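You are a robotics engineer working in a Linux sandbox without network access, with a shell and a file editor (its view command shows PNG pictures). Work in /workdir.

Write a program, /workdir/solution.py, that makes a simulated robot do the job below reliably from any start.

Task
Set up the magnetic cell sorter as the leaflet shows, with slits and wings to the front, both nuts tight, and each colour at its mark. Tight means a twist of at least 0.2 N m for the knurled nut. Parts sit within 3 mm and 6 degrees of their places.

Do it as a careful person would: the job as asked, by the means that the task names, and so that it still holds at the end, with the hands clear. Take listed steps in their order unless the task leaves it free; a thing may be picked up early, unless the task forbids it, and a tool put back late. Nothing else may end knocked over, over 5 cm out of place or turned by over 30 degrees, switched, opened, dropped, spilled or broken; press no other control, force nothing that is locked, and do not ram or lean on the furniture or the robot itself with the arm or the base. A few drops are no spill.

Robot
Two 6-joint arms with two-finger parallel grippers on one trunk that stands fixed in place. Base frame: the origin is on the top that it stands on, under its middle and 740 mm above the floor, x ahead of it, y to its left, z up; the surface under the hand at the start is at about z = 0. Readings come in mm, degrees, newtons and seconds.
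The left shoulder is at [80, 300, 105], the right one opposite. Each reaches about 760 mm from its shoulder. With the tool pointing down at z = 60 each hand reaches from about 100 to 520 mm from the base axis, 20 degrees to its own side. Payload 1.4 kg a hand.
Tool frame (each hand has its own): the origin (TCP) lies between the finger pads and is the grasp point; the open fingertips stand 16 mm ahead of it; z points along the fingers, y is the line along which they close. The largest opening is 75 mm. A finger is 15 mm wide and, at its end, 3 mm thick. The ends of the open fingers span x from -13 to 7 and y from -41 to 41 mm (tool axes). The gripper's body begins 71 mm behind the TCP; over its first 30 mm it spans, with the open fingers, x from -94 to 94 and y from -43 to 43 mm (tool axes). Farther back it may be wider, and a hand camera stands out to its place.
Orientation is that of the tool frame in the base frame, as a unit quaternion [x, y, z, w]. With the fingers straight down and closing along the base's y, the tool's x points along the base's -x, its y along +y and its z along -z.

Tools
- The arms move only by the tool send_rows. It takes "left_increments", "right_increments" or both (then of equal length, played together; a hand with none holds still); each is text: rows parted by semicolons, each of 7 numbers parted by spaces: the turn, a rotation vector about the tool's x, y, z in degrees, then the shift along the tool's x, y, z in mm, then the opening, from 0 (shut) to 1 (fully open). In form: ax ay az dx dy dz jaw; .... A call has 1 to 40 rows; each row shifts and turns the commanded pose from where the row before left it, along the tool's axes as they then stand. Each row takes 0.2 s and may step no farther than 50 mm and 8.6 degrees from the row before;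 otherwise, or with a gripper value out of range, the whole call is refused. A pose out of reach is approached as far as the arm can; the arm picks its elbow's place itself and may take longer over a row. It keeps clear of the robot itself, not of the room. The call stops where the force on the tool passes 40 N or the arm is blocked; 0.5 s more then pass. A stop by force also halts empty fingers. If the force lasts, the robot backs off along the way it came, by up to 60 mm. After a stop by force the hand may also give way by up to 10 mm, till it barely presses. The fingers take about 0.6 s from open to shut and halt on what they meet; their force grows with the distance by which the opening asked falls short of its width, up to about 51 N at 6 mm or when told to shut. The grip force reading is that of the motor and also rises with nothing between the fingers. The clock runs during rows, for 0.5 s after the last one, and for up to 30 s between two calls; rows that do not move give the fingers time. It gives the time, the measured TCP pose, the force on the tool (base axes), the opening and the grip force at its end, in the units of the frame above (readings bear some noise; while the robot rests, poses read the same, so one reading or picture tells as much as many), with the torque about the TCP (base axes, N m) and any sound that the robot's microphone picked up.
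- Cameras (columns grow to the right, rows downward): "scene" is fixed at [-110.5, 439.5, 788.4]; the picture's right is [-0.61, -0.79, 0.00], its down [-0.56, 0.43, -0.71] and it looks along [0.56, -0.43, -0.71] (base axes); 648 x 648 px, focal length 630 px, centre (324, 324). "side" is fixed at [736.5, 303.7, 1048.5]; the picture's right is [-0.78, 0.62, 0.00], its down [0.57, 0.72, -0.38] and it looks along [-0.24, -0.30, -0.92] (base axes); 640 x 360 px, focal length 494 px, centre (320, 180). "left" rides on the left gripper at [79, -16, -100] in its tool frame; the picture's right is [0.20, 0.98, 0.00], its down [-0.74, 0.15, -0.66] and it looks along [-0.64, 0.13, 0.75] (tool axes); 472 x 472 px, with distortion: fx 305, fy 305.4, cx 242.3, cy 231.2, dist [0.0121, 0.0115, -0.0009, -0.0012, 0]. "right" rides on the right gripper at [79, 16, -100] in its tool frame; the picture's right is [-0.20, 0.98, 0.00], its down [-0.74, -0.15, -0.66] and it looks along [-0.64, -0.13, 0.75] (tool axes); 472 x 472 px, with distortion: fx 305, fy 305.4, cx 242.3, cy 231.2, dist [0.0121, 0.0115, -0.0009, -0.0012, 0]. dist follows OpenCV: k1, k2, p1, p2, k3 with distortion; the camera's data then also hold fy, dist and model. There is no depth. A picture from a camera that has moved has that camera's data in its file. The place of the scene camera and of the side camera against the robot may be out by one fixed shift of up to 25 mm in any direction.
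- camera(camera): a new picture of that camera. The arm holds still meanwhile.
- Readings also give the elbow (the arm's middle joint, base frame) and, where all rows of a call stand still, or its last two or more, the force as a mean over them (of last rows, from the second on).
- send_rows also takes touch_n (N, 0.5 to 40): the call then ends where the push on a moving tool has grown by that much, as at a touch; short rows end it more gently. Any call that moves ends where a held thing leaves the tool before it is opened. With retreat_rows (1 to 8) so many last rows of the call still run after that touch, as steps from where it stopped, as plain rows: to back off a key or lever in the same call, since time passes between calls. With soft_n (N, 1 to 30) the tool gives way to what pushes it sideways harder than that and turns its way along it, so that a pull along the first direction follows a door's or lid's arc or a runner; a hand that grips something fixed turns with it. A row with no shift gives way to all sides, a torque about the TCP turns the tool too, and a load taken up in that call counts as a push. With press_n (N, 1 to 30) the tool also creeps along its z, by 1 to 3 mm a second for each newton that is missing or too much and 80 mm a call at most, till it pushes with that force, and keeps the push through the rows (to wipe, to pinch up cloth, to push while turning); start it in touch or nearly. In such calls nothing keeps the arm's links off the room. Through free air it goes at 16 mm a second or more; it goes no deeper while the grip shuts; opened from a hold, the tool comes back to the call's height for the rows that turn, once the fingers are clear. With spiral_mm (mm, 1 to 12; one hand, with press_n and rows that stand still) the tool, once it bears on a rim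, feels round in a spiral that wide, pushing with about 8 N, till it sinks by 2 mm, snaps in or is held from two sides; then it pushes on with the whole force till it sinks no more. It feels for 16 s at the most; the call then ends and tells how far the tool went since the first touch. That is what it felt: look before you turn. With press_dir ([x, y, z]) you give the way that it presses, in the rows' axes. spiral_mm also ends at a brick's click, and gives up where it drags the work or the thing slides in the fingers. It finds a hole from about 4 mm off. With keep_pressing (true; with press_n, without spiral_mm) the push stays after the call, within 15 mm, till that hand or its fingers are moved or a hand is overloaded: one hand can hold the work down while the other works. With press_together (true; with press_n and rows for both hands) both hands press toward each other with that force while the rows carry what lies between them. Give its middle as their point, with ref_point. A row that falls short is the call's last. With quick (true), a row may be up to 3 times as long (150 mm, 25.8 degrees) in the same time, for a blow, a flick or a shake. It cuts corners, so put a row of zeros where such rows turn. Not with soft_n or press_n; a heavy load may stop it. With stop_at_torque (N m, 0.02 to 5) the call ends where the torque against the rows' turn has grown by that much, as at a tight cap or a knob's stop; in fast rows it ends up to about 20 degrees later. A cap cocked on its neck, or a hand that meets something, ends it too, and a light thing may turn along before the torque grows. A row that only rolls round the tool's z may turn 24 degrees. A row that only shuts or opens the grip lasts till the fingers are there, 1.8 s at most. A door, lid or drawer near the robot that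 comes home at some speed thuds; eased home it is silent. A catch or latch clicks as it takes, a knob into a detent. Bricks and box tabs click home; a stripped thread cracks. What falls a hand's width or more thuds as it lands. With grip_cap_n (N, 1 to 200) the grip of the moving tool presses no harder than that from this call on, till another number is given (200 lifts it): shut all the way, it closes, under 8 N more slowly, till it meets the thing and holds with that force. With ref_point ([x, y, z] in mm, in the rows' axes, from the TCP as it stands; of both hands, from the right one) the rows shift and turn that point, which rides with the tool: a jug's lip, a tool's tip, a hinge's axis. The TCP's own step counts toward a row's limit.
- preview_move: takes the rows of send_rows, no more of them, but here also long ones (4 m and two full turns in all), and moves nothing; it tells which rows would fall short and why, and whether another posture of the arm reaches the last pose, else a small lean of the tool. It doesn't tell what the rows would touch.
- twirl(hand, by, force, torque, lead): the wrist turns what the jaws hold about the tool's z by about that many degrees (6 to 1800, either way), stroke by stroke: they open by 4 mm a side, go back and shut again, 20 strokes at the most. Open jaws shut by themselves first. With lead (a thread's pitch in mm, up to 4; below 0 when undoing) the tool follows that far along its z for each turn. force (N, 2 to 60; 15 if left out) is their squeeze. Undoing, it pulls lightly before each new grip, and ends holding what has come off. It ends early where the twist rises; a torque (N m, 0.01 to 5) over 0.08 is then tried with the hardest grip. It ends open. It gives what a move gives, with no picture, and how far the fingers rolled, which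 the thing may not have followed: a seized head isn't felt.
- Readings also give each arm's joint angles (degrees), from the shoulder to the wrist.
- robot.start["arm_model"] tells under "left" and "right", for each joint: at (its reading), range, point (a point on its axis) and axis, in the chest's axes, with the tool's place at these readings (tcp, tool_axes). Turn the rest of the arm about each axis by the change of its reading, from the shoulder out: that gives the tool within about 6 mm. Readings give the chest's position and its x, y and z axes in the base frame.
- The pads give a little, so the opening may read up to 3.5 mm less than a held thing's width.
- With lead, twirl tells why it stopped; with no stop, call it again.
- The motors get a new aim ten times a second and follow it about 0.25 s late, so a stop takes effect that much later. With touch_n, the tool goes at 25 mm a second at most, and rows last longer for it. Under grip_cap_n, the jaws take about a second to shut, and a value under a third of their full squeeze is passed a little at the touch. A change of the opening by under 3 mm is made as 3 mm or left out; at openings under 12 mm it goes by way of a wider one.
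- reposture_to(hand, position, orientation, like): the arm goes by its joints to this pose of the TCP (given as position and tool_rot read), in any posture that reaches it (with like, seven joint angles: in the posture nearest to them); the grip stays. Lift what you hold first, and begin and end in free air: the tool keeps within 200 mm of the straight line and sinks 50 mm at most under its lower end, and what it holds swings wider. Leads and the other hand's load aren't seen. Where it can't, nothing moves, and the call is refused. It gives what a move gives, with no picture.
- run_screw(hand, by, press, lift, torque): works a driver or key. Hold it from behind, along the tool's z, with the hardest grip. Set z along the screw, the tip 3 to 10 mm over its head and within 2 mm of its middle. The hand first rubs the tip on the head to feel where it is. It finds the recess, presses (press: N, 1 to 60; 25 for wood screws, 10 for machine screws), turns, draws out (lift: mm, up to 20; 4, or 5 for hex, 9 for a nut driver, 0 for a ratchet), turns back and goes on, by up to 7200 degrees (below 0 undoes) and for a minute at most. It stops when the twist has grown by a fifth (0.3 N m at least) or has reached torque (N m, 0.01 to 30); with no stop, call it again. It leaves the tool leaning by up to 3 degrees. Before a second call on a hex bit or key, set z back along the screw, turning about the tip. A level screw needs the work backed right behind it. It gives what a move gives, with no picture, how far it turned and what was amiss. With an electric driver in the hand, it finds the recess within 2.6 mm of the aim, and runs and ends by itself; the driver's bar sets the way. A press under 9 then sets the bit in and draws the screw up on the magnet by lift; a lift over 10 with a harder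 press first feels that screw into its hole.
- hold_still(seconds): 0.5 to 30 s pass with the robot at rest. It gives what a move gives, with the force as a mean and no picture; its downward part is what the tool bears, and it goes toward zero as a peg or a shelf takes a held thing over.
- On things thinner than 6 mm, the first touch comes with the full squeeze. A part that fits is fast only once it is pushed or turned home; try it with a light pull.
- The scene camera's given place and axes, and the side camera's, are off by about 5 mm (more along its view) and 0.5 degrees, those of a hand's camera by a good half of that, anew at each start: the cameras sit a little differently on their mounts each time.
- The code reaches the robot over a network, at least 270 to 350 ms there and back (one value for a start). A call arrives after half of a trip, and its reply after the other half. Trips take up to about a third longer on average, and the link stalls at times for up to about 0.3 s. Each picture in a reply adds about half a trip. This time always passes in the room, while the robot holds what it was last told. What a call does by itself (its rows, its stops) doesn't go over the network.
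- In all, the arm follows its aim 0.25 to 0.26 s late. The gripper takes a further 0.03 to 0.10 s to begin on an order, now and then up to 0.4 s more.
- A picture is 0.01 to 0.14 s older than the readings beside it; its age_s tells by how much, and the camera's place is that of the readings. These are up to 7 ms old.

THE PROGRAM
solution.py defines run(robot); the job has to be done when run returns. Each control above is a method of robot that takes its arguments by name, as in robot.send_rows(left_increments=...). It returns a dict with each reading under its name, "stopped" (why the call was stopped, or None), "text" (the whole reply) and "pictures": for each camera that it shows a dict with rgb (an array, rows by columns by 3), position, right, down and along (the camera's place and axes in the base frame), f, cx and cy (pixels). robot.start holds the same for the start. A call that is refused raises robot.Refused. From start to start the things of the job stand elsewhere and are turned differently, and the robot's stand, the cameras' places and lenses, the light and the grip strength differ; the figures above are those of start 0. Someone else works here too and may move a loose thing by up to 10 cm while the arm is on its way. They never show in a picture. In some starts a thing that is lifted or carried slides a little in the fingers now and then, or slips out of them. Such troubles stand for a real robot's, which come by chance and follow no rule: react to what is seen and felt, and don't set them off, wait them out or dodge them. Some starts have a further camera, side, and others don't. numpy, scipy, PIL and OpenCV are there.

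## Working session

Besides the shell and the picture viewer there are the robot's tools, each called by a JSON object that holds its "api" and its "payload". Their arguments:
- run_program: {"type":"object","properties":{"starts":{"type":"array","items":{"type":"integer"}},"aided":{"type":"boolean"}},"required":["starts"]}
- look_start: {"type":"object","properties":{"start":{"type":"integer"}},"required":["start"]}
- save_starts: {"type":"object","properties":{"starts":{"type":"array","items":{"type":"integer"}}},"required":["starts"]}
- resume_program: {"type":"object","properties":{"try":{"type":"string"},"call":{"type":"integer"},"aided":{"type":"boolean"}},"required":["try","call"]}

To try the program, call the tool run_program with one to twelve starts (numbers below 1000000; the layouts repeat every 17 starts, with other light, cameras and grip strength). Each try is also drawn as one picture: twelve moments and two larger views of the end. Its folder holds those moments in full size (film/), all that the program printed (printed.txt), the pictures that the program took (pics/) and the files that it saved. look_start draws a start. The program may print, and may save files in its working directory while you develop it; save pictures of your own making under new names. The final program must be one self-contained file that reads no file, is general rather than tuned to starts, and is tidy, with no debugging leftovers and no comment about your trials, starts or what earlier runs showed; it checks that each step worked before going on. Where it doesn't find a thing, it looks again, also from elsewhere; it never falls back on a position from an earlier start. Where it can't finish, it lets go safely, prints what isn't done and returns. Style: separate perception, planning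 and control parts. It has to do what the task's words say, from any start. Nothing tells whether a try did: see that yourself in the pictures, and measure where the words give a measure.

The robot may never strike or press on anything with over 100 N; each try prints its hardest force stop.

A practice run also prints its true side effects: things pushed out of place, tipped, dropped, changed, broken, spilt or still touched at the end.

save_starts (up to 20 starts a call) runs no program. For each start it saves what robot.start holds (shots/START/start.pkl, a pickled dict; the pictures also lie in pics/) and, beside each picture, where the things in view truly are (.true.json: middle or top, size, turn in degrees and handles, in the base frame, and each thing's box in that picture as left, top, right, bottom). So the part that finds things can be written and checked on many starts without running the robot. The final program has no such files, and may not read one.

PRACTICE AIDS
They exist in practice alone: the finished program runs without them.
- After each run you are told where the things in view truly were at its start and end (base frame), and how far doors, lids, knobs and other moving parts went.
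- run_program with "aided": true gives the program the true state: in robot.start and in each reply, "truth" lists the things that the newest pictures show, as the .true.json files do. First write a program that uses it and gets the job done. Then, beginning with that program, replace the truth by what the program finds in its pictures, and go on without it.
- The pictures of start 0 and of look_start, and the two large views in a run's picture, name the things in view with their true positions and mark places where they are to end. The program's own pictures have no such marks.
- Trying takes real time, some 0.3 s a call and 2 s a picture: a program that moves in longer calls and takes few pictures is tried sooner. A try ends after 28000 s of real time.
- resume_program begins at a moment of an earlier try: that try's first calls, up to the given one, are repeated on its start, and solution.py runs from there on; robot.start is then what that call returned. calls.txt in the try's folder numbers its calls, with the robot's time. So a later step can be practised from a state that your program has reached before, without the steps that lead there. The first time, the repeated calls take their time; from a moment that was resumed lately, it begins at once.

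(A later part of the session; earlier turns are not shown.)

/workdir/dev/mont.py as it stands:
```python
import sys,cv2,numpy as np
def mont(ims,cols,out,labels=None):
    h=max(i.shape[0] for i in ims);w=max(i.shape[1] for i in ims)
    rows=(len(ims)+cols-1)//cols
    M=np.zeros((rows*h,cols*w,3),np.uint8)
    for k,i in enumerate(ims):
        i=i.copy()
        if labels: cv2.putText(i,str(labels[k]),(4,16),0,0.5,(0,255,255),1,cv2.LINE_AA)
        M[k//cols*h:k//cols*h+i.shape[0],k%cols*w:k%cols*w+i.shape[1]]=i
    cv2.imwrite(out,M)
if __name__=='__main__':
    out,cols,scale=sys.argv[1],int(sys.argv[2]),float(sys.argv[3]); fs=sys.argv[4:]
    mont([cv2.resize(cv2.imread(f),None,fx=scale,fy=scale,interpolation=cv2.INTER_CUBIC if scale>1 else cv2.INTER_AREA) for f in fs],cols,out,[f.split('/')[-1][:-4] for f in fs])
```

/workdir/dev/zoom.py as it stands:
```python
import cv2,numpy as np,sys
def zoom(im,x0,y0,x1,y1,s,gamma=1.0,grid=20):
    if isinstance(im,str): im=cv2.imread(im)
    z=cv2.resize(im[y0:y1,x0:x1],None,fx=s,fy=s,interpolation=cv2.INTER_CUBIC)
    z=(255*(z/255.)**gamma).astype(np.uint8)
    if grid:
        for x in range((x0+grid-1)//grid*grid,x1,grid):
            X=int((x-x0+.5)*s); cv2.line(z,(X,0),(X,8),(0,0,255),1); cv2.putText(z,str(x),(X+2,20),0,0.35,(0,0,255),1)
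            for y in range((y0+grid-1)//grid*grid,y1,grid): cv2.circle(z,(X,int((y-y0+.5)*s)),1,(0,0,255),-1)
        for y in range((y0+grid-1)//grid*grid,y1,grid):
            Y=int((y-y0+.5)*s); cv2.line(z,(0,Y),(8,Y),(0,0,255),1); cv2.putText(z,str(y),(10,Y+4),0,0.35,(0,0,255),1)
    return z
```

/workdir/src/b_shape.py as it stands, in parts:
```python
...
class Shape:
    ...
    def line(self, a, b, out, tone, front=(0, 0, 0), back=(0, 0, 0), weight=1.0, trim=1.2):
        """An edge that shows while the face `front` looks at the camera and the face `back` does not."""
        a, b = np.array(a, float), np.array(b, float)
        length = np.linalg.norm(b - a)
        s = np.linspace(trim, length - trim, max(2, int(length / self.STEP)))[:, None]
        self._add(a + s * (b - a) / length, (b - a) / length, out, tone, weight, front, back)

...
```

```bash
cd /workdir; cat src/a_kin.py src/b_shape.py src/d_picture.py
```

```text
import numpy as np
import cv2
from scipy.spatial.transform import Rotation as Rot

UP = np.array([0.0, 0.0, 1.0])
HANDS = ("left", "right")


# ---------------------------------------------------------------- geometry

def unit(v):
    v = np.asarray(v, float)
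    return v / np.linalg.norm(v, axis=-1, keepdims=True)


def wrap(deg):
    return (deg + 180.0) % 360.0 - 180.0


def axis_rot(axis, deg):
    """Rotation matrices about the coordinate axis 0, 1 or 2."""
    a = np.radians(np.asarray(deg, float))
    i, j = (axis + 1) % 3, (axis + 2) % 3
    R = np.zeros(a.shape + (3, 3))
    R[..., axis, axis] = 1.0
    R[..., i, i] = R[..., j, j] = np.cos(a)
    R[..., j, i] = np.sin(a)
    R[..., i, j] = -np.sin(a)
    return R


def pose(R=None, p=(0.0, 0.0, 0.0)):
    """Homogeneous transforms; broadcasts over leading axes."""
    R = np.eye(3) if R is None else np.asarray(R, float)
    p = np.asarray(p, float)
    T = np.zeros(np.broadcast_shapes(R.shape[:-2], p.shape[:-1]) + (4, 4))
    T[..., :3, :3] = R
    T[..., :3, 3] = p
    T[..., 3, 3] = 1.0
    return T


def flat_pose(x, y, yaw, z=0.0):
    return pose(axis_rot(2, yaw), (x, y, z))


def inv(T):
    Rt = np.swapaxes(T[..., :3, :3], -1, -2)
    return pose(Rt, -(Rt @ T[..., :3, 3:])[..., 0])


def apply(T, pts):
    return np.asarray(pts, float) @ T[:3, :3].T + T[:3, 3]


def shifted(T, d):
    T = np.array(T, float)
    T[..., :3, 3] += d
    return T


def rotvec(R):
    return np.degrees(cv2.Rodrigues(np.ascontiguousarray(R[:3, :3]))[0].ravel())


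def from_rotvec(deg):
    return cv2.Rodrigues(np.radians(np.asarray(deg, float)))[0]


def yaw_of(T):
    return float(np.degrees(np.arctan2(T[1, 0] - T[0, 1], T[0, 0] + T[1, 1])))


def tool_rot(heading, tilt):
    """Tool axes with level jaws, the fingers leaning from straight down toward the heading."""
    return axis_rot(2, heading) @ axis_rot(1, 180.0 - np.asarray(tilt, float))


def blend(A, B, s):
    return pose(A[:3, :3] @ from_rotvec(s * rotvec(A[:3, :3].T @ B[:3, :3])),
                (1 - s) * A[:3, 3] + s * B[:3, 3])


# -------------------------------------------------------------- kinematics

class Kinematics:
    """One arm. Joints: swing, shoulder, elbow, pitch, yaw, roll, in degrees as read."""

    SHOULDER_OUT, UPPER, FORE, FORE_BEND = 20.0, 264.03, 252.24, 13.76
    WRIST, HAND, CRANK = 74.0, 166.3, 44.0
    LOW = np.array([-148.0, -88.0, 2.0, -88.0, 2.0, -118.0])
    HIGH = np.array([173.0, 118.0, 175.0, 88.0, 178.0, 118.0])

    def __init__(self, hand):
        self.sign = 1.0 if hand == "right" else -1.0
        self.root = np.array([60.0, -300.0 * self.sign, 105.0])

    def chain(self, q):
        """Shoulder, elbow, pitch joint and yaw joint as points, and the tool pose."""
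        q = np.asarray(q, float)
        swing = axis_rot(2, self.sign * q[..., 0])
        shoulder = self.root + self.SHOULDER_OUT * swing[..., :, 0]
        elbow = shoulder + self.UPPER * (swing @ axis_rot(1, q[..., 1]))[..., :, 2]
        pitch = elbow + self.FORE * (swing @ axis_rot(1, q[..., 1] + q[..., 2] - self.FORE_BEND))[..., :, 2]
        R = swing @ axis_rot(1, q[..., 1] + q[..., 2] + q[..., 3])
        yaw = pitch + self.WRIST * R[..., :, 2]
        R = R @ axis_rot(0, self.sign * (q[..., 4] - 90.0)) @ axis_rot(2, self.sign * q[..., 5])
        return shoulder, elbow, pitch, yaw, pose(R, yaw + self.HAND * R[..., :, 2] + self.CRANK * R[..., :, 0])

    def forward(self, q):
        return self.chain(q)[4]

    def inverse(self, T):
        """Joint angles, and the least room in degrees to a limit (negative: out of reach)."""
        R = T[..., :3, :3]
        w = T[..., :3, 3] - self.HAND * R[..., :, 2] - self.CRANK * R[..., :, 0] - self.root
        swing = np.degrees(np.arctan2(w[..., 1], w[..., 0]))
        L = axis_rot(2, -swing) @ R
        total = np.degrees(np.arctan2(L[..., 0, 2], L[..., 2, 2]))
        total = np.where(total < -45.0, total + 360.0, total)
        yaw = -np.degrees(np.arcsin(np.clip(L[..., 1, 2], -1, 1)))
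        roll = np.degrees(np.arctan2(L[..., 1, 0], L[..., 1, 1]))
        r = np.hypot(w[..., 0], w[..., 1]) - self.SHOULDER_OUT - self.WRIST * np.sin(np.radians(total))
        h = w[..., 2] - self.WRIST * np.cos(np.radians(total))
        d = np.hypot(r, h)
        bend = np.arccos(np.clip((d * d - self.UPPER ** 2 - self.FORE ** 2) / (2 * self.UPPER * self.FORE), -1, 1))
        shoulder = np.degrees(np.arctan2(r, h) - np.arctan2(self.FORE * np.sin(bend), self.UPPER + self.FORE * np.cos(bend)))
        elbow = np.degrees(bend) + self.FORE_BEND
        q = np.stack([self.sign * swing, shoulder, elbow, total - shoulder - elbow,
                      90.0 + self.sign * yaw, self.sign * roll], -1)
        room = np.minimum(q - self.LOW, self.HIGH - q).min(-1)
        return q, np.minimum(room, self.UPPER + self.FORE - d)


# ------------------------------------------------------------ shape models

TONES = {
    "red": (1.0, -0.5, -0.5), "purple": (0.3, -1.0, 0.7), "green": (-0.6, 1.0, -0.4),
    "blue": (-0.9, -0.1, 1.0), "orange": (1.0, -0.1, -0.9), "yellow": (0.6, 0.4, -1.0),
    "brass": (0.7, 0.3, -1.0), "dark": (-0.33, -0.34, -0.33), "light": (0.33, 0.34, 0.33),
    "any": (0.0, 0.0, 0.0),
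}


class Shape:
    """Solids for hiding and clearance, and the outlines that a camera sees of them.

    An outline point is a row of: place, tangent, outward direction, tone of the inner side, weight.
    """

    STEP = 2.5

    def __init__(self):
        self.boxes, self.drums, self.cones = [], [], []
        self.points, self.front, self.back = np.zeros((0, 13)), np.zeros((0, 3)), np.zeros((0, 3))

    def _add(self, P, along, out, tone, weight, front, back):
        n = len(P)
        full = lambda v: np.broadcast_to(np.asarray(v, float), (n, 3))
        rows = np.hstack([P, full(along), full(out), full(TONES[tone]), np.full((n, 1), weight)])
        self.points = np.vstack([self.points, rows])
        self.front = np.vstack([self.front, full(front)])
        self.back = np.vstack([self.back, full(back)])

    def line(self, a, b, out, tone, front=(0, 0, 0), back=(0, 0, 0), weight=1.0, trim=1.2):
        """An edge that shows while the face `front` looks at the camera and the face `back` does not."""
        a, b = np.array(a, float), np.array(b, float)
        length = np.linalg.norm(b - a)
        s = np.linspace(trim, length - trim, max(2, int(length / self.STEP)))[:, None]
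        self._add(a + s * (b - a) / length, (b - a) / length, out, tone, weight, front, back)

    def patch(self, lo, hi, z, tone, weight=1.0, sides="xXyY"):
        (x0, y0), (x1, y1) = lo, hi
        for side, a, b, out in (("y", (x0, y0), (x1, y0), (0, -1, 0)), ("Y", (x0, y1), (x1, y1), (0, 1, 0)),
                                ("x", (x0, y0), (x0, y1), (-1, 0, 0)), ("X", (x1, y0), (x1, y1), (1, 0, 0))):
            if side in sides:
                self.line((*a, z), (*b, z), out, tone, front=UP, weight=weight)

    def ring(self, x, y, z, r, tone, weight=1.0, front=UP, back=None, out=None):
        """A level circle; `front`, `back` and `out` may be "wall" for the outward radial direction."""
        a = np.linspace(0, 2 * np.pi, max(12, int(4 * np.pi * r / self.STEP)), endpoint=False)
        radial = np.stack([np.cos(a), np.sin(a), 0 * a], 1)
        pick = lambda v, default: radial if isinstance(v, str) else default if v is None else v
        self._add(radial * r + (x, y, z), np.cross(UP, radial), pick(out, radial), tone, weight,
                  pick(front, (0, 0, 0)), pick(back, (0, 0, 0)))

    def box(self, lo, hi, tone=None, weight=1.0, foot=1.0, trim=1.2):
        ends = np.array([lo, hi], float)
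        self.boxes.append(ends)
        if tone is None:
            return
        for k in range(3):
            i, j = (k + 1) % 3, (k + 2) % 3
            for si in (0, 1):
                for sj in (0, 1):
                    a, b = ends.copy()
                    a[i] = b[i] = ends[si, i]
                    a[j] = b[j] = ends[sj, j]
                    ni, nj = np.eye(3)[i] * (2 * si - 1), np.eye(3)[j] * (2 * sj - 1)
                    w = weight * (foot if min(ni[2], nj[2]) < 0 else 1.0)
                    if w > 0:
                        self.line(a, b, ni + nj, tone, ni, nj, w, trim)
                        self.line(a, b, ni + nj, tone, nj, ni, w, trim)

    def drum(self, x, y, z0, z1, r, tone=None, weight=1.0, top=1.0, foot=1.0):
        """An upright cylinder."""
        self.drums.append((x, y, z0, z1, r))
        if tone is None:
            return
        self.cones.append((x, y, z0, z1, r, TONES[tone], weight))
        for z, face, w in ((z1, UP, top), (z0, -UP, foot)):
            if w > 0:
                self.ring(x, y, z, r, tone, weight * w, front=face, back="wall")
                self.ring(x, y, z, r, tone, weight * w, front="wall", back=face, out=face)

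    def outline(self, eye):
        """The outline points that face a camera at `eye`, in the shape's frame."""
        view = eye - self.points[:, :3]
        dist = np.linalg.norm(view, axis=1)
        shown = ((view * self.front).sum(1) > 0.06 * dist) | ~self.front.any(1)
        rows = [self.points[shown & ((view * self.back).sum(1) <= 0)]]
        for x, y, z0, z1, r, tone, weight in self.cones:
            d = np.hypot(eye[0] - x, eye[1] - y)
            if d < 2 * r:
                continue
            z = np.linspace(z0 + 1, z1 - 1, max(3, int((z1 - z0) / self.STEP)))
            for side in (-1, 1):
                a = np.arctan2(eye[1] - y, eye[0] - x) + side * np.arccos(r / d)
                out = np.array([np.cos(a), np.sin(a), 0.0])
                row = np.tile([x + r * out[0], y + r * out[1], 0, *UP, *out, *tone, weight], (len(z), 1))
                row[:, 2] = z
                rows.append(row)
        return np.vstack(rows)

    def hides(self, eye, P, grow=0.0):
        """Which of the points lie behind the shape's solids, seen from `eye`."""
        d = P - eye
        d = np.where(np.abs(d) < 1e-9, 1e-9, d)
        hidden = np.zeros(len(P), bool)
        for lo, hi in self.boxes:
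            t0, t1 = (lo - grow - eye) / d, (hi + grow - eye) / d
            near, far = np.minimum(t0, t1).max(1), np.maximum(t0, t1).min(1)
            hidden |= (near < far) & (near < 1) & (far > 0)
        a = d[:, 0] ** 2 + d[:, 1] ** 2
        for x, y, z0, z1, r in self.drums:
            b = (d[:, 0] * (x - eye[0]) + d[:, 1] * (y - eye[1])) / a
            q = b * b - ((x - eye[0]) ** 2 + (y - eye[1]) ** 2 - (r + grow) ** 2) / a
            half = np.sqrt(np.maximum(q, 0))
            t0, t1 = (z0 - grow - eye[2]) / d[:, 2], (z1 + grow - eye[2]) / d[:, 2]
            near, far = np.maximum(b - half, np.minimum(t0, t1)), np.minimum(b + half, np.maximum(t0, t1))
            hidden |= (q > 0) & (near < far) & (near < 1) & (far > 0)
        return hidden

    def distance(self, P):
        """Distance of points from the solids, negative inside."""
        best = np.full(P.shape[:-1], np.inf)
        for lo, hi in self.boxes:
            q = np.maximum(lo - P, P - hi)
            best = np.minimum(best, np.sqrt((np.maximum(q, 0) ** 2).sum(-1)) + np.minimum(q.max(-1), 0))
        for x, y, z0, z1, r in self.drums:
            a, b = np.hypot(P[..., 0] - x, P[..., 1] - y) - r, np.maximum(z0 - P[..., 2], P[..., 2] - z1)
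            best = np.minimum(best, np.hypot(np.maximum(a, 0), np.maximum(b, 0)) + np.minimum(np.maximum(a, b), 0))
        return best


# ---------------------------------------------------- perception: pictures

HUES = {"red": (-12, 10), "orange": (11, 31), "yellow": (33, 58), "brass": (33, 52),
        "green": (95, 165), "blue": (200, 238), "purple": (248, 290)}


class Picture:
    """An undistorted, white-balanced picture with the camera's stated pose."""

    def __init__(self, name, data):
        self.name = name
        self.f = np.array([data["f"], data.get("fy", data["f"])], float)
        self.c = np.array([data["cx"], data["cy"]], float) - 0.5
        axes = np.stack([data["right"], data["down"], data["along"]], 1)
        self.stated = pose(Rot.from_matrix(axes).as_matrix(), data["position"])
        rgb = np.asarray(data["rgb"], np.float32)
        self.size = np.array(rgb.shape[1::-1])
        if data.get("dist") is not None:
            K = np.array([[self.f[0], 0, self.c[0]], [0, self.f[1], self.c[1]], [0, 0, 1]])
            maps = cv2.initUndistortRectifyMap(K, np.asarray(data["dist"], float), None, K,
                                               rgb.shape[1::-1], cv2.CV_32FC1)
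            rgb = cv2.remap(rgb, *maps, cv2.INTER_CUBIC, borderMode=cv2.BORDER_REPLICATE)
        self.rgb = rgb
        self.blocked = np.zeros(rgb.shape[:2], np.uint8)
        self._hsv = None

    def project(self, X):
        """Pixels of points given in the camera's frame."""
        return self.c + self.f * X[..., :2] / np.maximum(X[..., 2:], 1e-3)

    def rays(self, uv):
        n = (np.asarray(uv, float) - self.c) / self.f
        return np.concatenate([n, np.ones_like(n[..., :1])], -1)

    def sees(self, X, border=5):
        uv = self.project(X)
        ok = (X[..., 2] > 20) & (uv >= border).all(-1) & (uv <= self.size - 1 - border).all(-1)
        at = np.where(ok[..., None], uv, 0).round().astype(int)
        return ok & (self.blocked[at[..., 1], at[..., 0]] == 0)

    def sample(self, uv, image=None):
        """Colours at an array (rows, columns, 2) of pixels."""
        uv = np.asarray(uv, np.float32)
        return cv2.remap(self.rgb if image is None else image, uv[..., 0], uv[..., 1], cv2.INTER_LINEAR,
                         borderMode=cv2.BORDER_REPLICATE)

    def block(self, hulls, grow):
        """Mark the convex hulls of point sets (camera frame) as covered by the robot."""
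        for X in hulls:
            X = X[X[:, 2] > 8]
            if len(X) > 2:
                hull = cv2.convexHull(np.clip(self.project(X), -5000, 5000).astype(np.int32))
                cv2.fillConvexPoly(self.blocked, hull, 1)
                cv2.polylines(self.blocked, [hull], True, 1, 2 * grow + 1)

    def table_colour(self, T):
        """The colour of the bare table top, or None where too little of it shows."""
        grid = np.mgrid[60:800:8, -280:260:8, 0:1].reshape(3, -1).T
        X = apply(inv(T), grid)
        X = X[self.sees(X)]
        if len(X) < 60:
            return None
        rgb = self.sample(self.project(X)[None])[0]
        top = rgb.max(1)
        rgb = rgb[(top > 75) & (top < 240) & (rgb.min(1) > 0.62 * top)]
        return np.median(rgb, 0) if len(rgb) > 40 else None

    def balance(self, grey):
        self.rgb = (self.rgb * (grey.mean() / grey)).astype(np.float32)
        self._hsv = None

    def mask(self, colour, least=0.3):
        if self._hsv is None:
            self._hsv = cv2.cvtColor(cv2.GaussianBlur(np.maximum(self.rgb, 0), (0, 0), 0.6), cv2.COLOR_RGB2HSV)
        hue, sat, val = np.moveaxis(self._hsv, -1, 0)
        lo, hi = HUES[colour]
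        return ((hue - lo) % 360 < hi - lo) & (sat > least) & (sat * val > 16)

    def blobs(self, colour, least=0.3, area=6):
        """Pixel lists of the connected patches of a colour."""
        n, labels, stats, _ = cv2.connectedComponentsWithStats(self.mask(colour, least).astype(np.uint8))
        found = []
        for k in np.flatnonzero(stats[1:, 4] >= area) + 1:
            x, y, w, h = stats[k, :4]
            found.append(np.argwhere(labels[y:y + h, x:x + w] == k)[:, ::-1] + (x, y))
        return found

    def normals(self, X, along, out):
        """Pixels and outward picture normals of outline points given in the camera's frame."""
        uv = self.project(X)
        t = self.project(X + 0.5 * along) - uv
        t /= np.linalg.norm(t, axis=1, keepdims=True) + 1e-9
        n = np.stack([t[:, 1], -t[:, 0]], 1)
        return uv, n * np.where(((self.project(X + 0.5 * out) - uv) * n).sum(1) < 0, -1, 1)[:, None]

    def steps(self, uv, n, tone, reach):
        """Strength of the expected step in colour at each half pixel along the normals."""
        s = np.arange(-reach - 2, reach + 2.01, 0.5)
        line = uv[:, None] + s[None, :, None] * n[:, None]
        t = np.stack([-n[:, 1], n[:, 0]], 1)[:, None]
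        rgb = sum(self.sample(line + k * t) for k in (-1.0, 0.0, 1.0)) / 3
        drop = sum(w * (rgb[:, 4 - k:len(s) - 4 - k] - rgb[:, 4 + k:len(s) - 4 + k])
                   for k, w in ((1, 0.35), (2, 0.45), (3, 0.2)))
        strength = np.where(tone.any(1)[:, None], (drop * tone[:, None]).sum(-1), np.abs(drop).mean(-1))
        return s[4:-4], strength

    def edges(self, uv, n, tone, reach):
        """Offset along each normal of the best matching edge, and a weight from 0 to 1."""
        s, strength = self.steps(uv, n, tone, reach)
        inner = strength[:, 1:-1]
        peak = (inner >= strength[:, :-2]) & (inner > strength[:, 2:]) & (inner > 0)
        score = np.where(peak, np.sqrt(np.abs(inner)) * np.exp(-0.5 * (s[1:-1] / (0.8 * reach)) ** 2), 0)
        k, i = score.argmax(1) + 1, np.arange(len(uv))
        a, b, c = strength[i, k - 1], strength[i, k], strength[i, k + 1]
        offset = s[k] + 0.25 * np.clip((a - c) / np.minimum(a - 2 * b + c, -1e-6), -1, 1)
        return offset, np.where(score.max(1) > 0, np.clip((b - 3.0) / 9.0, 0, 1), 0)
```

```bash
cd /workdir; cat dev/devlib.py dev/cal_common.py dev/e4.py
```

```text
import pickle, os, time
np.set_printoptions(precision=2,suppress=True,linewidth=200)
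def reading(r,h): return pose(Rot.from_quat(r[h+'_tool_rot']).as_matrix(), r[h+'_position'])
def joints(r,h): return np.array(r[h+'_joint angles'])[[0,1,3,4,5,6]]
def rows_path(A,path,jaw,step=40,ang=8):
    out=[];P=A
    for B in path:
        A=P
        n=max(1,int(np.ceil(max(np.linalg.norm(A[:3,3]-B[:3,3])/step,np.linalg.norm(rotvec(inv(A)@B))/ang))))
        for i in range(1,n+1):
            Q=blend(A,B,i/n);D=inv(P)@Q;P=Q
            out.append(' '.join('%.3f'%v for v in [*rotvec(D),*D[:3,3],jaw]))
    return out
class Dev:
    def __init__(s,robot):
        s.robot=robot; s.r=robot.start; s.log=[]; s.cmd={h:reading(robot.start,h) for h in HANDS}; s.kin={h:Kinematics(h) for h in HANDS}
        s.jaw={h:1.0 for h in HANDS}; s.moves=[]; s.verbose=True
    def go(s,h,T,jaw=None,step=40,ang=8,**kw):
        if jaw is not None: s.jaw[h]=jaw
        path=T if isinstance(T,list) else [T]; T=path[-1]
        rows=rows_path(s.cmd[h],path,s.jaw[h],step,ang)
        for i in range(0,len(rows),40):
            r=s.robot.send_rows(**{h+'_increments':';'.join(rows[i:i+40])},**kw)
            if r['stopped']: break
        s.cmd[h]=T; s.r=r; M=reading(r,h); s.moves.append((h,T,{k:v for k,v in r.items() if k!='pictures'}))
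        if s.verbose or r['stopped']: print(h,'t',r['time_s'],'at',M[:3,3],'err',M[:3,3]-T[:3,3],rotvec(inv(T)@M),'F',r[h+'_wrist_force'],r[h+'_torque'],'w',r[h+'_gripper_width'],r[h+'_grip_force'],r['stopped'])
        return r
    def jgo(s,h,T,**kw):
        k=s.kin[h]; a=k.inverse(s.cmd[h])[0]; b=k.inverse(T)[0]; n=int(np.abs(a-b).max()/6)+1
        return s.go(h,[k.forward(a+(b-a)*i/n) for i in range(1,n+1)],**kw)
    def cam(s,c,tag=None):
        r=s.robot.camera(camera=c)
        s.log.append(dict(cam=c,pic=r['pictures'][c],state={k:v for k,v in s.r.items() if k!='pictures'},cmd=dict(s.cmd),tag=tag,truth=r.get('truth'),nmove=len(s.moves))); return r
    def save(s): pickle.dump(dict(log=s.log,moves=s.moves,start=s.robot.start),open('log.pkl','wb'))
def cam_mount(h):
    s=-1 if h=='left' else 1
    r=np.array([-0.203*s,0.979,0]);a=np.array([-0.643,-0.133*s,0.754]);a=unit(a);r=unit(r-a*(r@a))
    return pose(np.stack([r,np.cross(a,r),a],1),(79,16*s,-100))
import sys,pickle,json
for f in ['a_kin','b_shape','d_picture']: exec(open(f'/workdir/src/{f}.py').read())
exec(open('/workdir/dev/devlib.py').read())
sys.path.insert(0,'/workdir/dev')
from mont import mont
from zoom import zoom
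def twist(v): return pose(from_rotvec(v[3:]),v[:3])
def untwist(T): return np.r_[T[:3,3],rotvec(T)]
def finger_hulls(w):
    F=np.array([(8,0,15),(-3,0,15),(8,3,15),(-3,3,15),(9,7,-15),(-20,7,-15)],float)
    G=np.array([(9,0,-15),(-20,0,-15),(9,7,-15),(-20,7,-15),(11,24,-56),(11,24,-73),(11,0,-73),(-62,0,-70),(-62,24,-70)],float)
    H=[(P+(0,w/2,0))*(1,s,1) for s in(-1,1) for P in (F,G)]
    H.append(np.array([(x,y,z) for x in(-90,12) for y in(-36+w/2,24+w/2) for z in(-67,-78)],float))
    H.append(np.array([(x,y,z) for x in(-90,0) for y in(-75,75) for z in(-72,-140)],float))
    return H
def load_pic(e):
    p=Picture(e['cam'],e['pic'])
    if e['cam'] in HANDS:
        M=inv(reading(e['state'],e['cam']))@p.stated
        p.block([apply(inv(M),H) for H in finger_hulls(e['state'][e['cam']+'_gripper_width'])],7)
    g=p.table_colour(p.stated)
    if g is not None: p.balance(g)
    return p
def visible(p,C,objs,k):
    sh,T=objs[k]; A=inv(C)@T; eye=inv(A)[:3,3]
    o=sh.outline(eye); X=apply(A,o[:,:3]); ok=p.sees(X)
    ok&=~sh.hides(eye,o[:,:3],-0.4)
    for j,(s2,T2) in enumerate(objs):
        if j!=k: ok&=~s2.hides(apply(inv(T2),C[:3,3]),apply(inv(T2)@T,o[:,:3]),1.0)
    return o,ok
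def match(p,C,objs,k,reach):
    o,ok=visible(p,C,objs,k); A=inv(C)@objs[k][1]; idx=np.flatnonzero(ok); o=o[ok]
    if len(o)==0: return idx,o,np.zeros((0,2)),np.zeros((0,2)),np.zeros(0)
    uv,n=p.normals(apply(A,o[:,:3]),o[:,3:6]@A[:3,:3].T,o[:,6:9]@A[:3,:3].T)
    off,w=p.edges(uv,n,o[:,9:12],reach)
    return idx,o,uv+n*off[:,None],n,w*o[:,12]
def jac(p,X,n):
    g=np.c_[n*p.f/X[:,2:],-(n*p.f*X[:,:2]).sum(1)/X[:,2]**2]
    return np.c_[g,np.radians(np.cross(X,g))]
def fit_cam(p,C,objs,use,reaches=(6,4,3,2,2),prior=(10,3)):
    for reach in reaches:
        ms=[match(p,C,objs,k,reach) for k in use]
        P=np.vstack([apply(objs[k][1],m[1][:,:3]) for k,m in zip(use,ms)]);uv=np.vstack([m[2] for m in ms]);n=np.vstack([m[3] for m in ms]);w=np.concatenate([m[4] for m in ms])
        for it in range(4):
            X=apply(inv(C),P); r=((uv-p.project(X))*n).sum(1); J=jac(p,X,n); ww=w/(1+(r/(0.25*reach))**2)
            H=J.T@(J*ww[:,None])+np.diag(np.repeat(1/np.array(prior,float)**2,3))
            C=C@inv(twist(np.linalg.solve(H,J.T@(ww*r))))
    return C,H,np.sqrt((ww*r*r).sum()/max(ww.sum(),1e-9)),(w*(abs(r)<1)).sum()/max(1,sum(m[1][:,12].sum() for m in ms))
def draw(p,C,objs,s=3,crop=None,gamma=0.8):
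    im=np.clip(p.rgb[...,::-1],0,255).astype(np.uint8)
    x0,y0,x1,y1=crop or (0,0,*p.size)
    z=zoom(im,x0,y0,x1,y1,s,gamma,0)
    for k in range(len(objs)):
        o,ok=visible(p,C,objs,k)
        for u in p.project(apply(inv(C)@objs[k][1],o[ok,:3])):
            cv2.circle(z,tuple(((u-(x0,y0)+.5)*s*16-8).astype(int)),14,(255,255,0),-1,cv2.LINE_AA,4)
    return z
def run(robot):
    d=Dev(robot); d.verbose=False; h='left'; k=d.kin[h]
    def extra(r): return [l for l in r['text'].split('\n') if not l.startswith(('left_','right_','chest','time','left joints','right joints'))]
    T0=pose(tool_rot(-10,30),(430,330,170)); d.go(h,T0); q0=k.inverse(T0)[0]
    def meas(): return k.inverse(reading(d.r,h))[0]-q0
    def jrows(L): return d.go(h,[k.forward(q0+x) for x in L])
    print('stairs')
    for u in list(np.arange(0.25,2.1,.25))+list(np.arange(1.75,-2.1,-.25))+list(np.arange(-1.75,1.1,.25)):
        jrows([u*np.ones(6)]); print('%.2f'%u,u-meas(),joints(d.r,h)-q0)
    print('dither')
    db=np.array([.25,.65,.55,.6,.5,.42]);rng=np.random.default_rng(0)
    for rep in (1,2):
      for i in range(4):
        x=rng.uniform(-3,3,6); jrows([x+db*a for a in (1.8,-1.7,1.55,-1.4,1.25,-1.1,1,-.8,.5) for _ in range(rep)]+[x]); print(rep,x-meas())
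    print('ramps')
    x=np.zeros(6);jrows([x])
    for n in (1,4,10):
      for s in (1,1,-1,-1):
        y=x+s*2; jrows([x+(y-x)*i/n for i in range(1,n+1)]); x=y; print(n,s,x-meas())
    print('reposture')
    for T in [T0,shifted(T0,(2,0,0)),shifted(T0,(0,0,-30))]:
        t=d.r['time_s'];r=robot.reposture_to(hand=h,position=list(map(float,T[:3,3])),orientation=list(map(float,Rot.from_matrix(T[:3,:3]).as_quat())));d.r=r;d.cmd[h]=T
        print(r['time_s']-t,reading(r,h)[:3,3]-T[:3,3],k.inverse(T)[0]-k.inverse(reading(r,h))[0],extra(r))
        d.go(h,T);print('  ',reading(d.r,h)[:3,3]-T[:3,3])
    d.verbose=True
    T1=pose(tool_rot(-10,20),(330,380,50));d.go(h,T1,0)
    r=d.go(h,shifted(T1,(0,0,-70)),step=3,touch_n=4);print(extra(r))
    d.go(h,d.cmd[h]);d.go(h,shifted(d.cmd[h],(0,0,40)))
    r=robot.preview_move(left_increments='0 0 0 0 0 0 0');print(r['text'])
    r=robot.preview_move(left_increments='0 0 0 0 0 -600 0');print(r['text'])
    T1=d.cmd[h]=reading(d.r,h)
    r=d.go(h,shifted(T1,(0,0,-35)),step=5)
    for i in range(6): d.go(h,shifted(d.cmd[h],(0,0,-4)))
    d.go(h,shifted(d.cmd[h],(0,0,50)))
    r=d.go(h,shifted(d.cmd[h],(0,0,-25)))
    r=d.go(h,[d.cmd[h]]*10,press_n=6,press_dir=list(map(float,-d.cmd[h][2,:3])));print(extra(r))
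    d.go(h,d.cmd[h]);d.go(h,shifted(d.cmd[h],(0,0,40)))
```

View /workdir/start0/pics/000_scene.png

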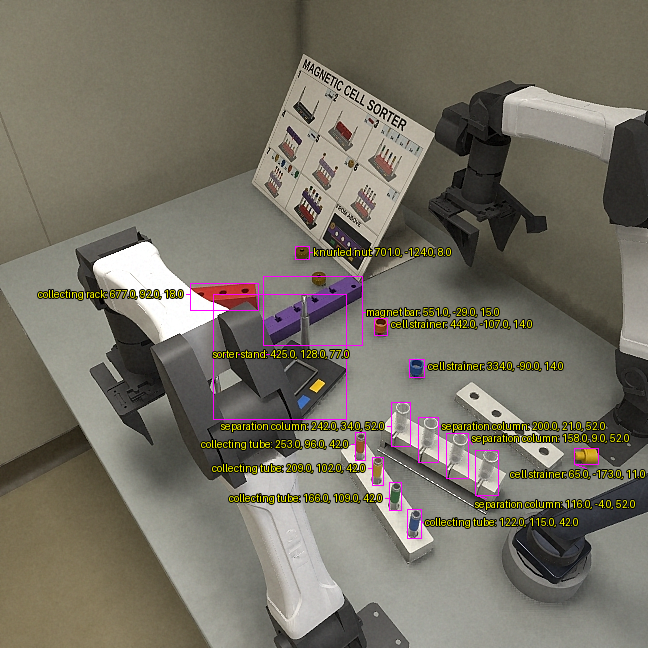

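```bash
cd /workdir; cat shots/0/pics/*scene*.true.json | head -60; ls shots/0 shots/0/pics; cat dev/mont.py dev/zoom.py
```

```text
{"time_s": 0.0, "things": [{"name": "sorter stand", "centre": [425.0, 128.0, 77.0], "size": [236.0, 115.0, 154.0], "yaw": -73.0, "tilt": 0, "foot_top_z": [0.0, 154.0], "box": [213, 294, 346, 419]}, {"name": "collecting rack", "centre": [677.0, 92.0, 18.0], "size": [158.0, 38.0, 36.0], "yaw": -120.0, "tilt": 0, "foot_top_z": [0.0, 36.0], "box": [190, 283, 258, 310]}, {"name": "magnet bar", "centre": [551.0, -29.0, 15.0], "size": [224.0, 36.0, 30.0], "yaw": 91.0, "tilt": 0, "foot_top_z": [0.0, 30.0], "box": [263, 276, 362, 345]}, {"name": "collecting tube", "centre": [166.0, 109.0, 42.0], "size": [12.0, 12.0, 75.0], "yaw": 172.0, "tilt": 0, "foot_top_z": [4.0, 79.0], "box": [389, 482, 401, 510]}, {"name": "separation column", "centre": [242.0, 34.0, 52.0], "size": [17.0, 27.0, 93.0], "yaw": -163.0, "tilt": 0, "foot_top_z": [5.0, 98.0], "box": [391, 402, 410, 446]}, {"name": "cell strainer", "centre": [262.0, 232.0, 14.0], "size": [22.0, 22.0, 28.0], "yaw": -66.0, "tilt": 0, "foot_top_z": [0.0, 28.0]}, {"name": "collecting tube", "centre": [253.0, 96.0, 42.0], "size": [12.0, 12.0, 75.0], "yaw": 172.0, "tilt": 0, "foot_top_z": [4.0, 79.0], "box": [355, 432, 365, 460]}, {"name": "separation column", "centre": [200.0, 21.0, 52.0], "size": [17.0, 27.0, 93.0], "yaw": -163.0, "tilt": 0, "foot_top_z": [5.0, 98.0], "box": [418, 417, 438, 462]}, {"name": "cell strainer", "centre": [442.0, -107.0, 14.0], "size": [22.0, 22.0, 28.0], "yaw": -176.0, "tilt": 0, "foot_top_z": [0.0, 28.0], "box": [374, 318, 387, 335]}, {"name": "collecting tube", "centre": [122.0, 115.0, 42.0], "size": [12.0, 12.0, 75.0], "yaw": 172.0, "tilt": 0, "foot_top_z": [4.0, 79.0], "box":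 [407, 509, 421, 538]}, {"name": "separation column", "centre": [158.0, 9.0, 52.0], "size": [17.0, 27.0, 93.0], "yaw": -163.0, "tilt": 0, "foot_top_z": [5.0, 98.0], "box": [446, 433, 468, 478]}, {"name": "cell strainer", "centre": [334.0, -90.0, 14.0], "size": [22.0, 22.0, 28.0], "yaw": -155.0, "tilt": 0, "foot_top_z": [0.0, 28.0], "box": [409, 359, 424, 377]}, {"name": "collecting tube", "centre": [209.0, 102.0, 42.0], "size": [12.0, 12.0, 75.0], "yaw": 172.0, "tilt": 0, "foot_top_z": [4.0, 79.0], "box": [372, 457, 383, 485]}, {"name": "separation column", "centre": [116.0, -4.0, 52.0], "size": [17.0, 27.0, 93.0], "yaw": -163.0, "tilt": 0, "foot_top_z": [5.0, 98.0], "box": [475, 450, 498, 495]}, {"name": "cell strainer", "centre": [65.0, -173.0, 11.0], "size": [22.0, 22.0, 28.0], "yaw": 142.0, "tilt": 90, "foot_top_z": [-4.0, 25.0], "box": [574, 448, 598, 464]}, {"name": "knurled nut", "centre": [701.0, -124.0, 8.0], "size": [27.0, 27.0, 16.0], "yaw": -166.0, "tilt": 0, "foot_top_z": [0.0, 16.0], "box": [295, 246, 309, 259]}]}shots/0:
pics
start.pkl

shots/0/pics:
000_left.json
000_left.png
000_left.true.json
000_right.json
000_right.png
000_right.true.json
000_scene.json
000_scene.png
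000_scene.true.json
000_side.json
000_side.png
000_side.true.json
import sys,cv2,numpy as np
def mont(ims,cols,out,labels=None):
    h=max(i.shape[0] for i in ims);w=max(i.shape[1] for i in ims)
    rows=(len(ims)+cols-1)//cols
    M=np.zeros((rows*h,cols*w,3),np.uint8)
    for k,i in enumerate(ims):
        i=i.copy()
        if labels: cv2.putText(i,str(labels[k]),(4,16),0,0.5,(0,255,255),1,cv2.LINE_AA)
        M[k//cols*h:k//cols*h+i.shape[0],k%cols*w:k%cols*w+i.shape[1]]=i
    cv2.imwrite(out,M)
if __name__=='__main__':
    out,cols,scale=sys.argv[1],int(sys.argv[2]),float(sys.argv[3]); fs=sys.argv[4:]
    mont([cv2.resize(cv2.imread(f),None,fx=scale,fy=scale,interpolation=cv2.INTER_CUBIC if scale>1 else cv2.INTER_AREA) for f in fs],cols,out,[f.split('/')[-1][:-4] for f in fs])
import cv2,numpy as np,sys
def zoom(im,x0,y0,x1,y1,s,gamma=1.0,grid=20):
    if isinstance(im,str): im=cv2.imread(im)
    z=cv2.resize(im[y0:y1,x0:x1],None,fx=s,fy=s,interpolation=cv2.INTER_CUBIC)
    z=(255*(z/255.)**gamma).astype(np.uint8)
    if grid:
        for x in range((x0+grid-1)//grid*grid,x1,grid):
            X=int((x-x0+.5)*s); cv2.line(z,(X,0),(X,8),(0,0,255),1); cv2.putText(z,str(x),(X+2,20),0,0.35,(0,0,255),1)
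            for y in range((y0+grid-1)//grid*grid,y1,grid): cv2.circle(z,(X,int((y-y0+.5)*s)),1,(0,0,255),-1)
        for y in range((y0+grid-1)//grid*grid,y1,grid):
            Y=int((y-y0+.5)*s); cv2.line(z,(0,Y),(8,Y),(0,0,255),1); cv2.putText(z,str(y),(10,Y+4),0,0.35,(0,0,255),1)
    return z
```

```bash
cd /workdir; cat > dev/layouts.py <<'E'
import json,glob,numpy as np,cv2,pickle,sys
sys.path.insert(0,'/workdir/dev')
from mont import mont
def things(s):
    out=[]
    for f in glob.glob(f'/workdir/shots/{s}/pics/*.true.json'):
        for t in json.load(open(f))['things']:
            if not any(o['name']==t['name'] and np.hypot(*(np.array(o['centre'])-t['centre'])[:2])<3 for o in out): out.append(t)
    return out
if __name__=='__main__':
    ims=[]
    for s in range(17):
        k=0.36;im=np.full((450,330,3),235,np.uint8)
        px=lambda x,y:(int(165-y*k*1+ -40+40),int(400-x*k*1))
        im=np.full((380,450,3),235,np.uint8)
        px=lambda x,y:(int(210-y*k),int(340-x*k))
        for sy in (300,-300):
            cv2.circle(im,px(60,sy),12,(0,0,0),1)
            for r,c in((460,(200,200,200)),(660,(170,170,255))): cv2.circle(im,px(60,sy),int(r*k),c,1)
        cv2.circle(im,px(0,0),int(55*k),(0,0,0),1)
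        col={'sorter stand':(60,60,60),'collecting rack':(0,0,220),'magnet bar':(160,40,130),'collecting tube':(0,150,0),'separation column':(200,120,0),'cell strainer':(0,160,255),'knurled nut':(0,90,130)}
        for t in things(s):
            x,y,_=t['centre'];a=np.radians(t['yaw']);w,h=t['size'][:2]
            R=np.array([[np.cos(a),-np.sin(a)],[np.sin(a),np.cos(a)]])
            P=[px(*(R@(i*w/2,j*h/2)+(x,y))) for i,j in((-1,-1),(1,-1),(1,1),(-1,1))]
            cv2.fillConvexPoly(im,np.array(P),col[t['name']])
            if t['name'] in('sorter stand','magnet bar'): cv2.line(im,P[0],P[1],(0,255,255),2)
        ims.append(im)
    mont(ims[:9],3,'/workdir/v/lay1.png',range(9));mont(ims[9:],3,'/workdir/v/lay2.png',range(9,17))
E
python3 dev/layouts.py
```

```text
(no output)
```

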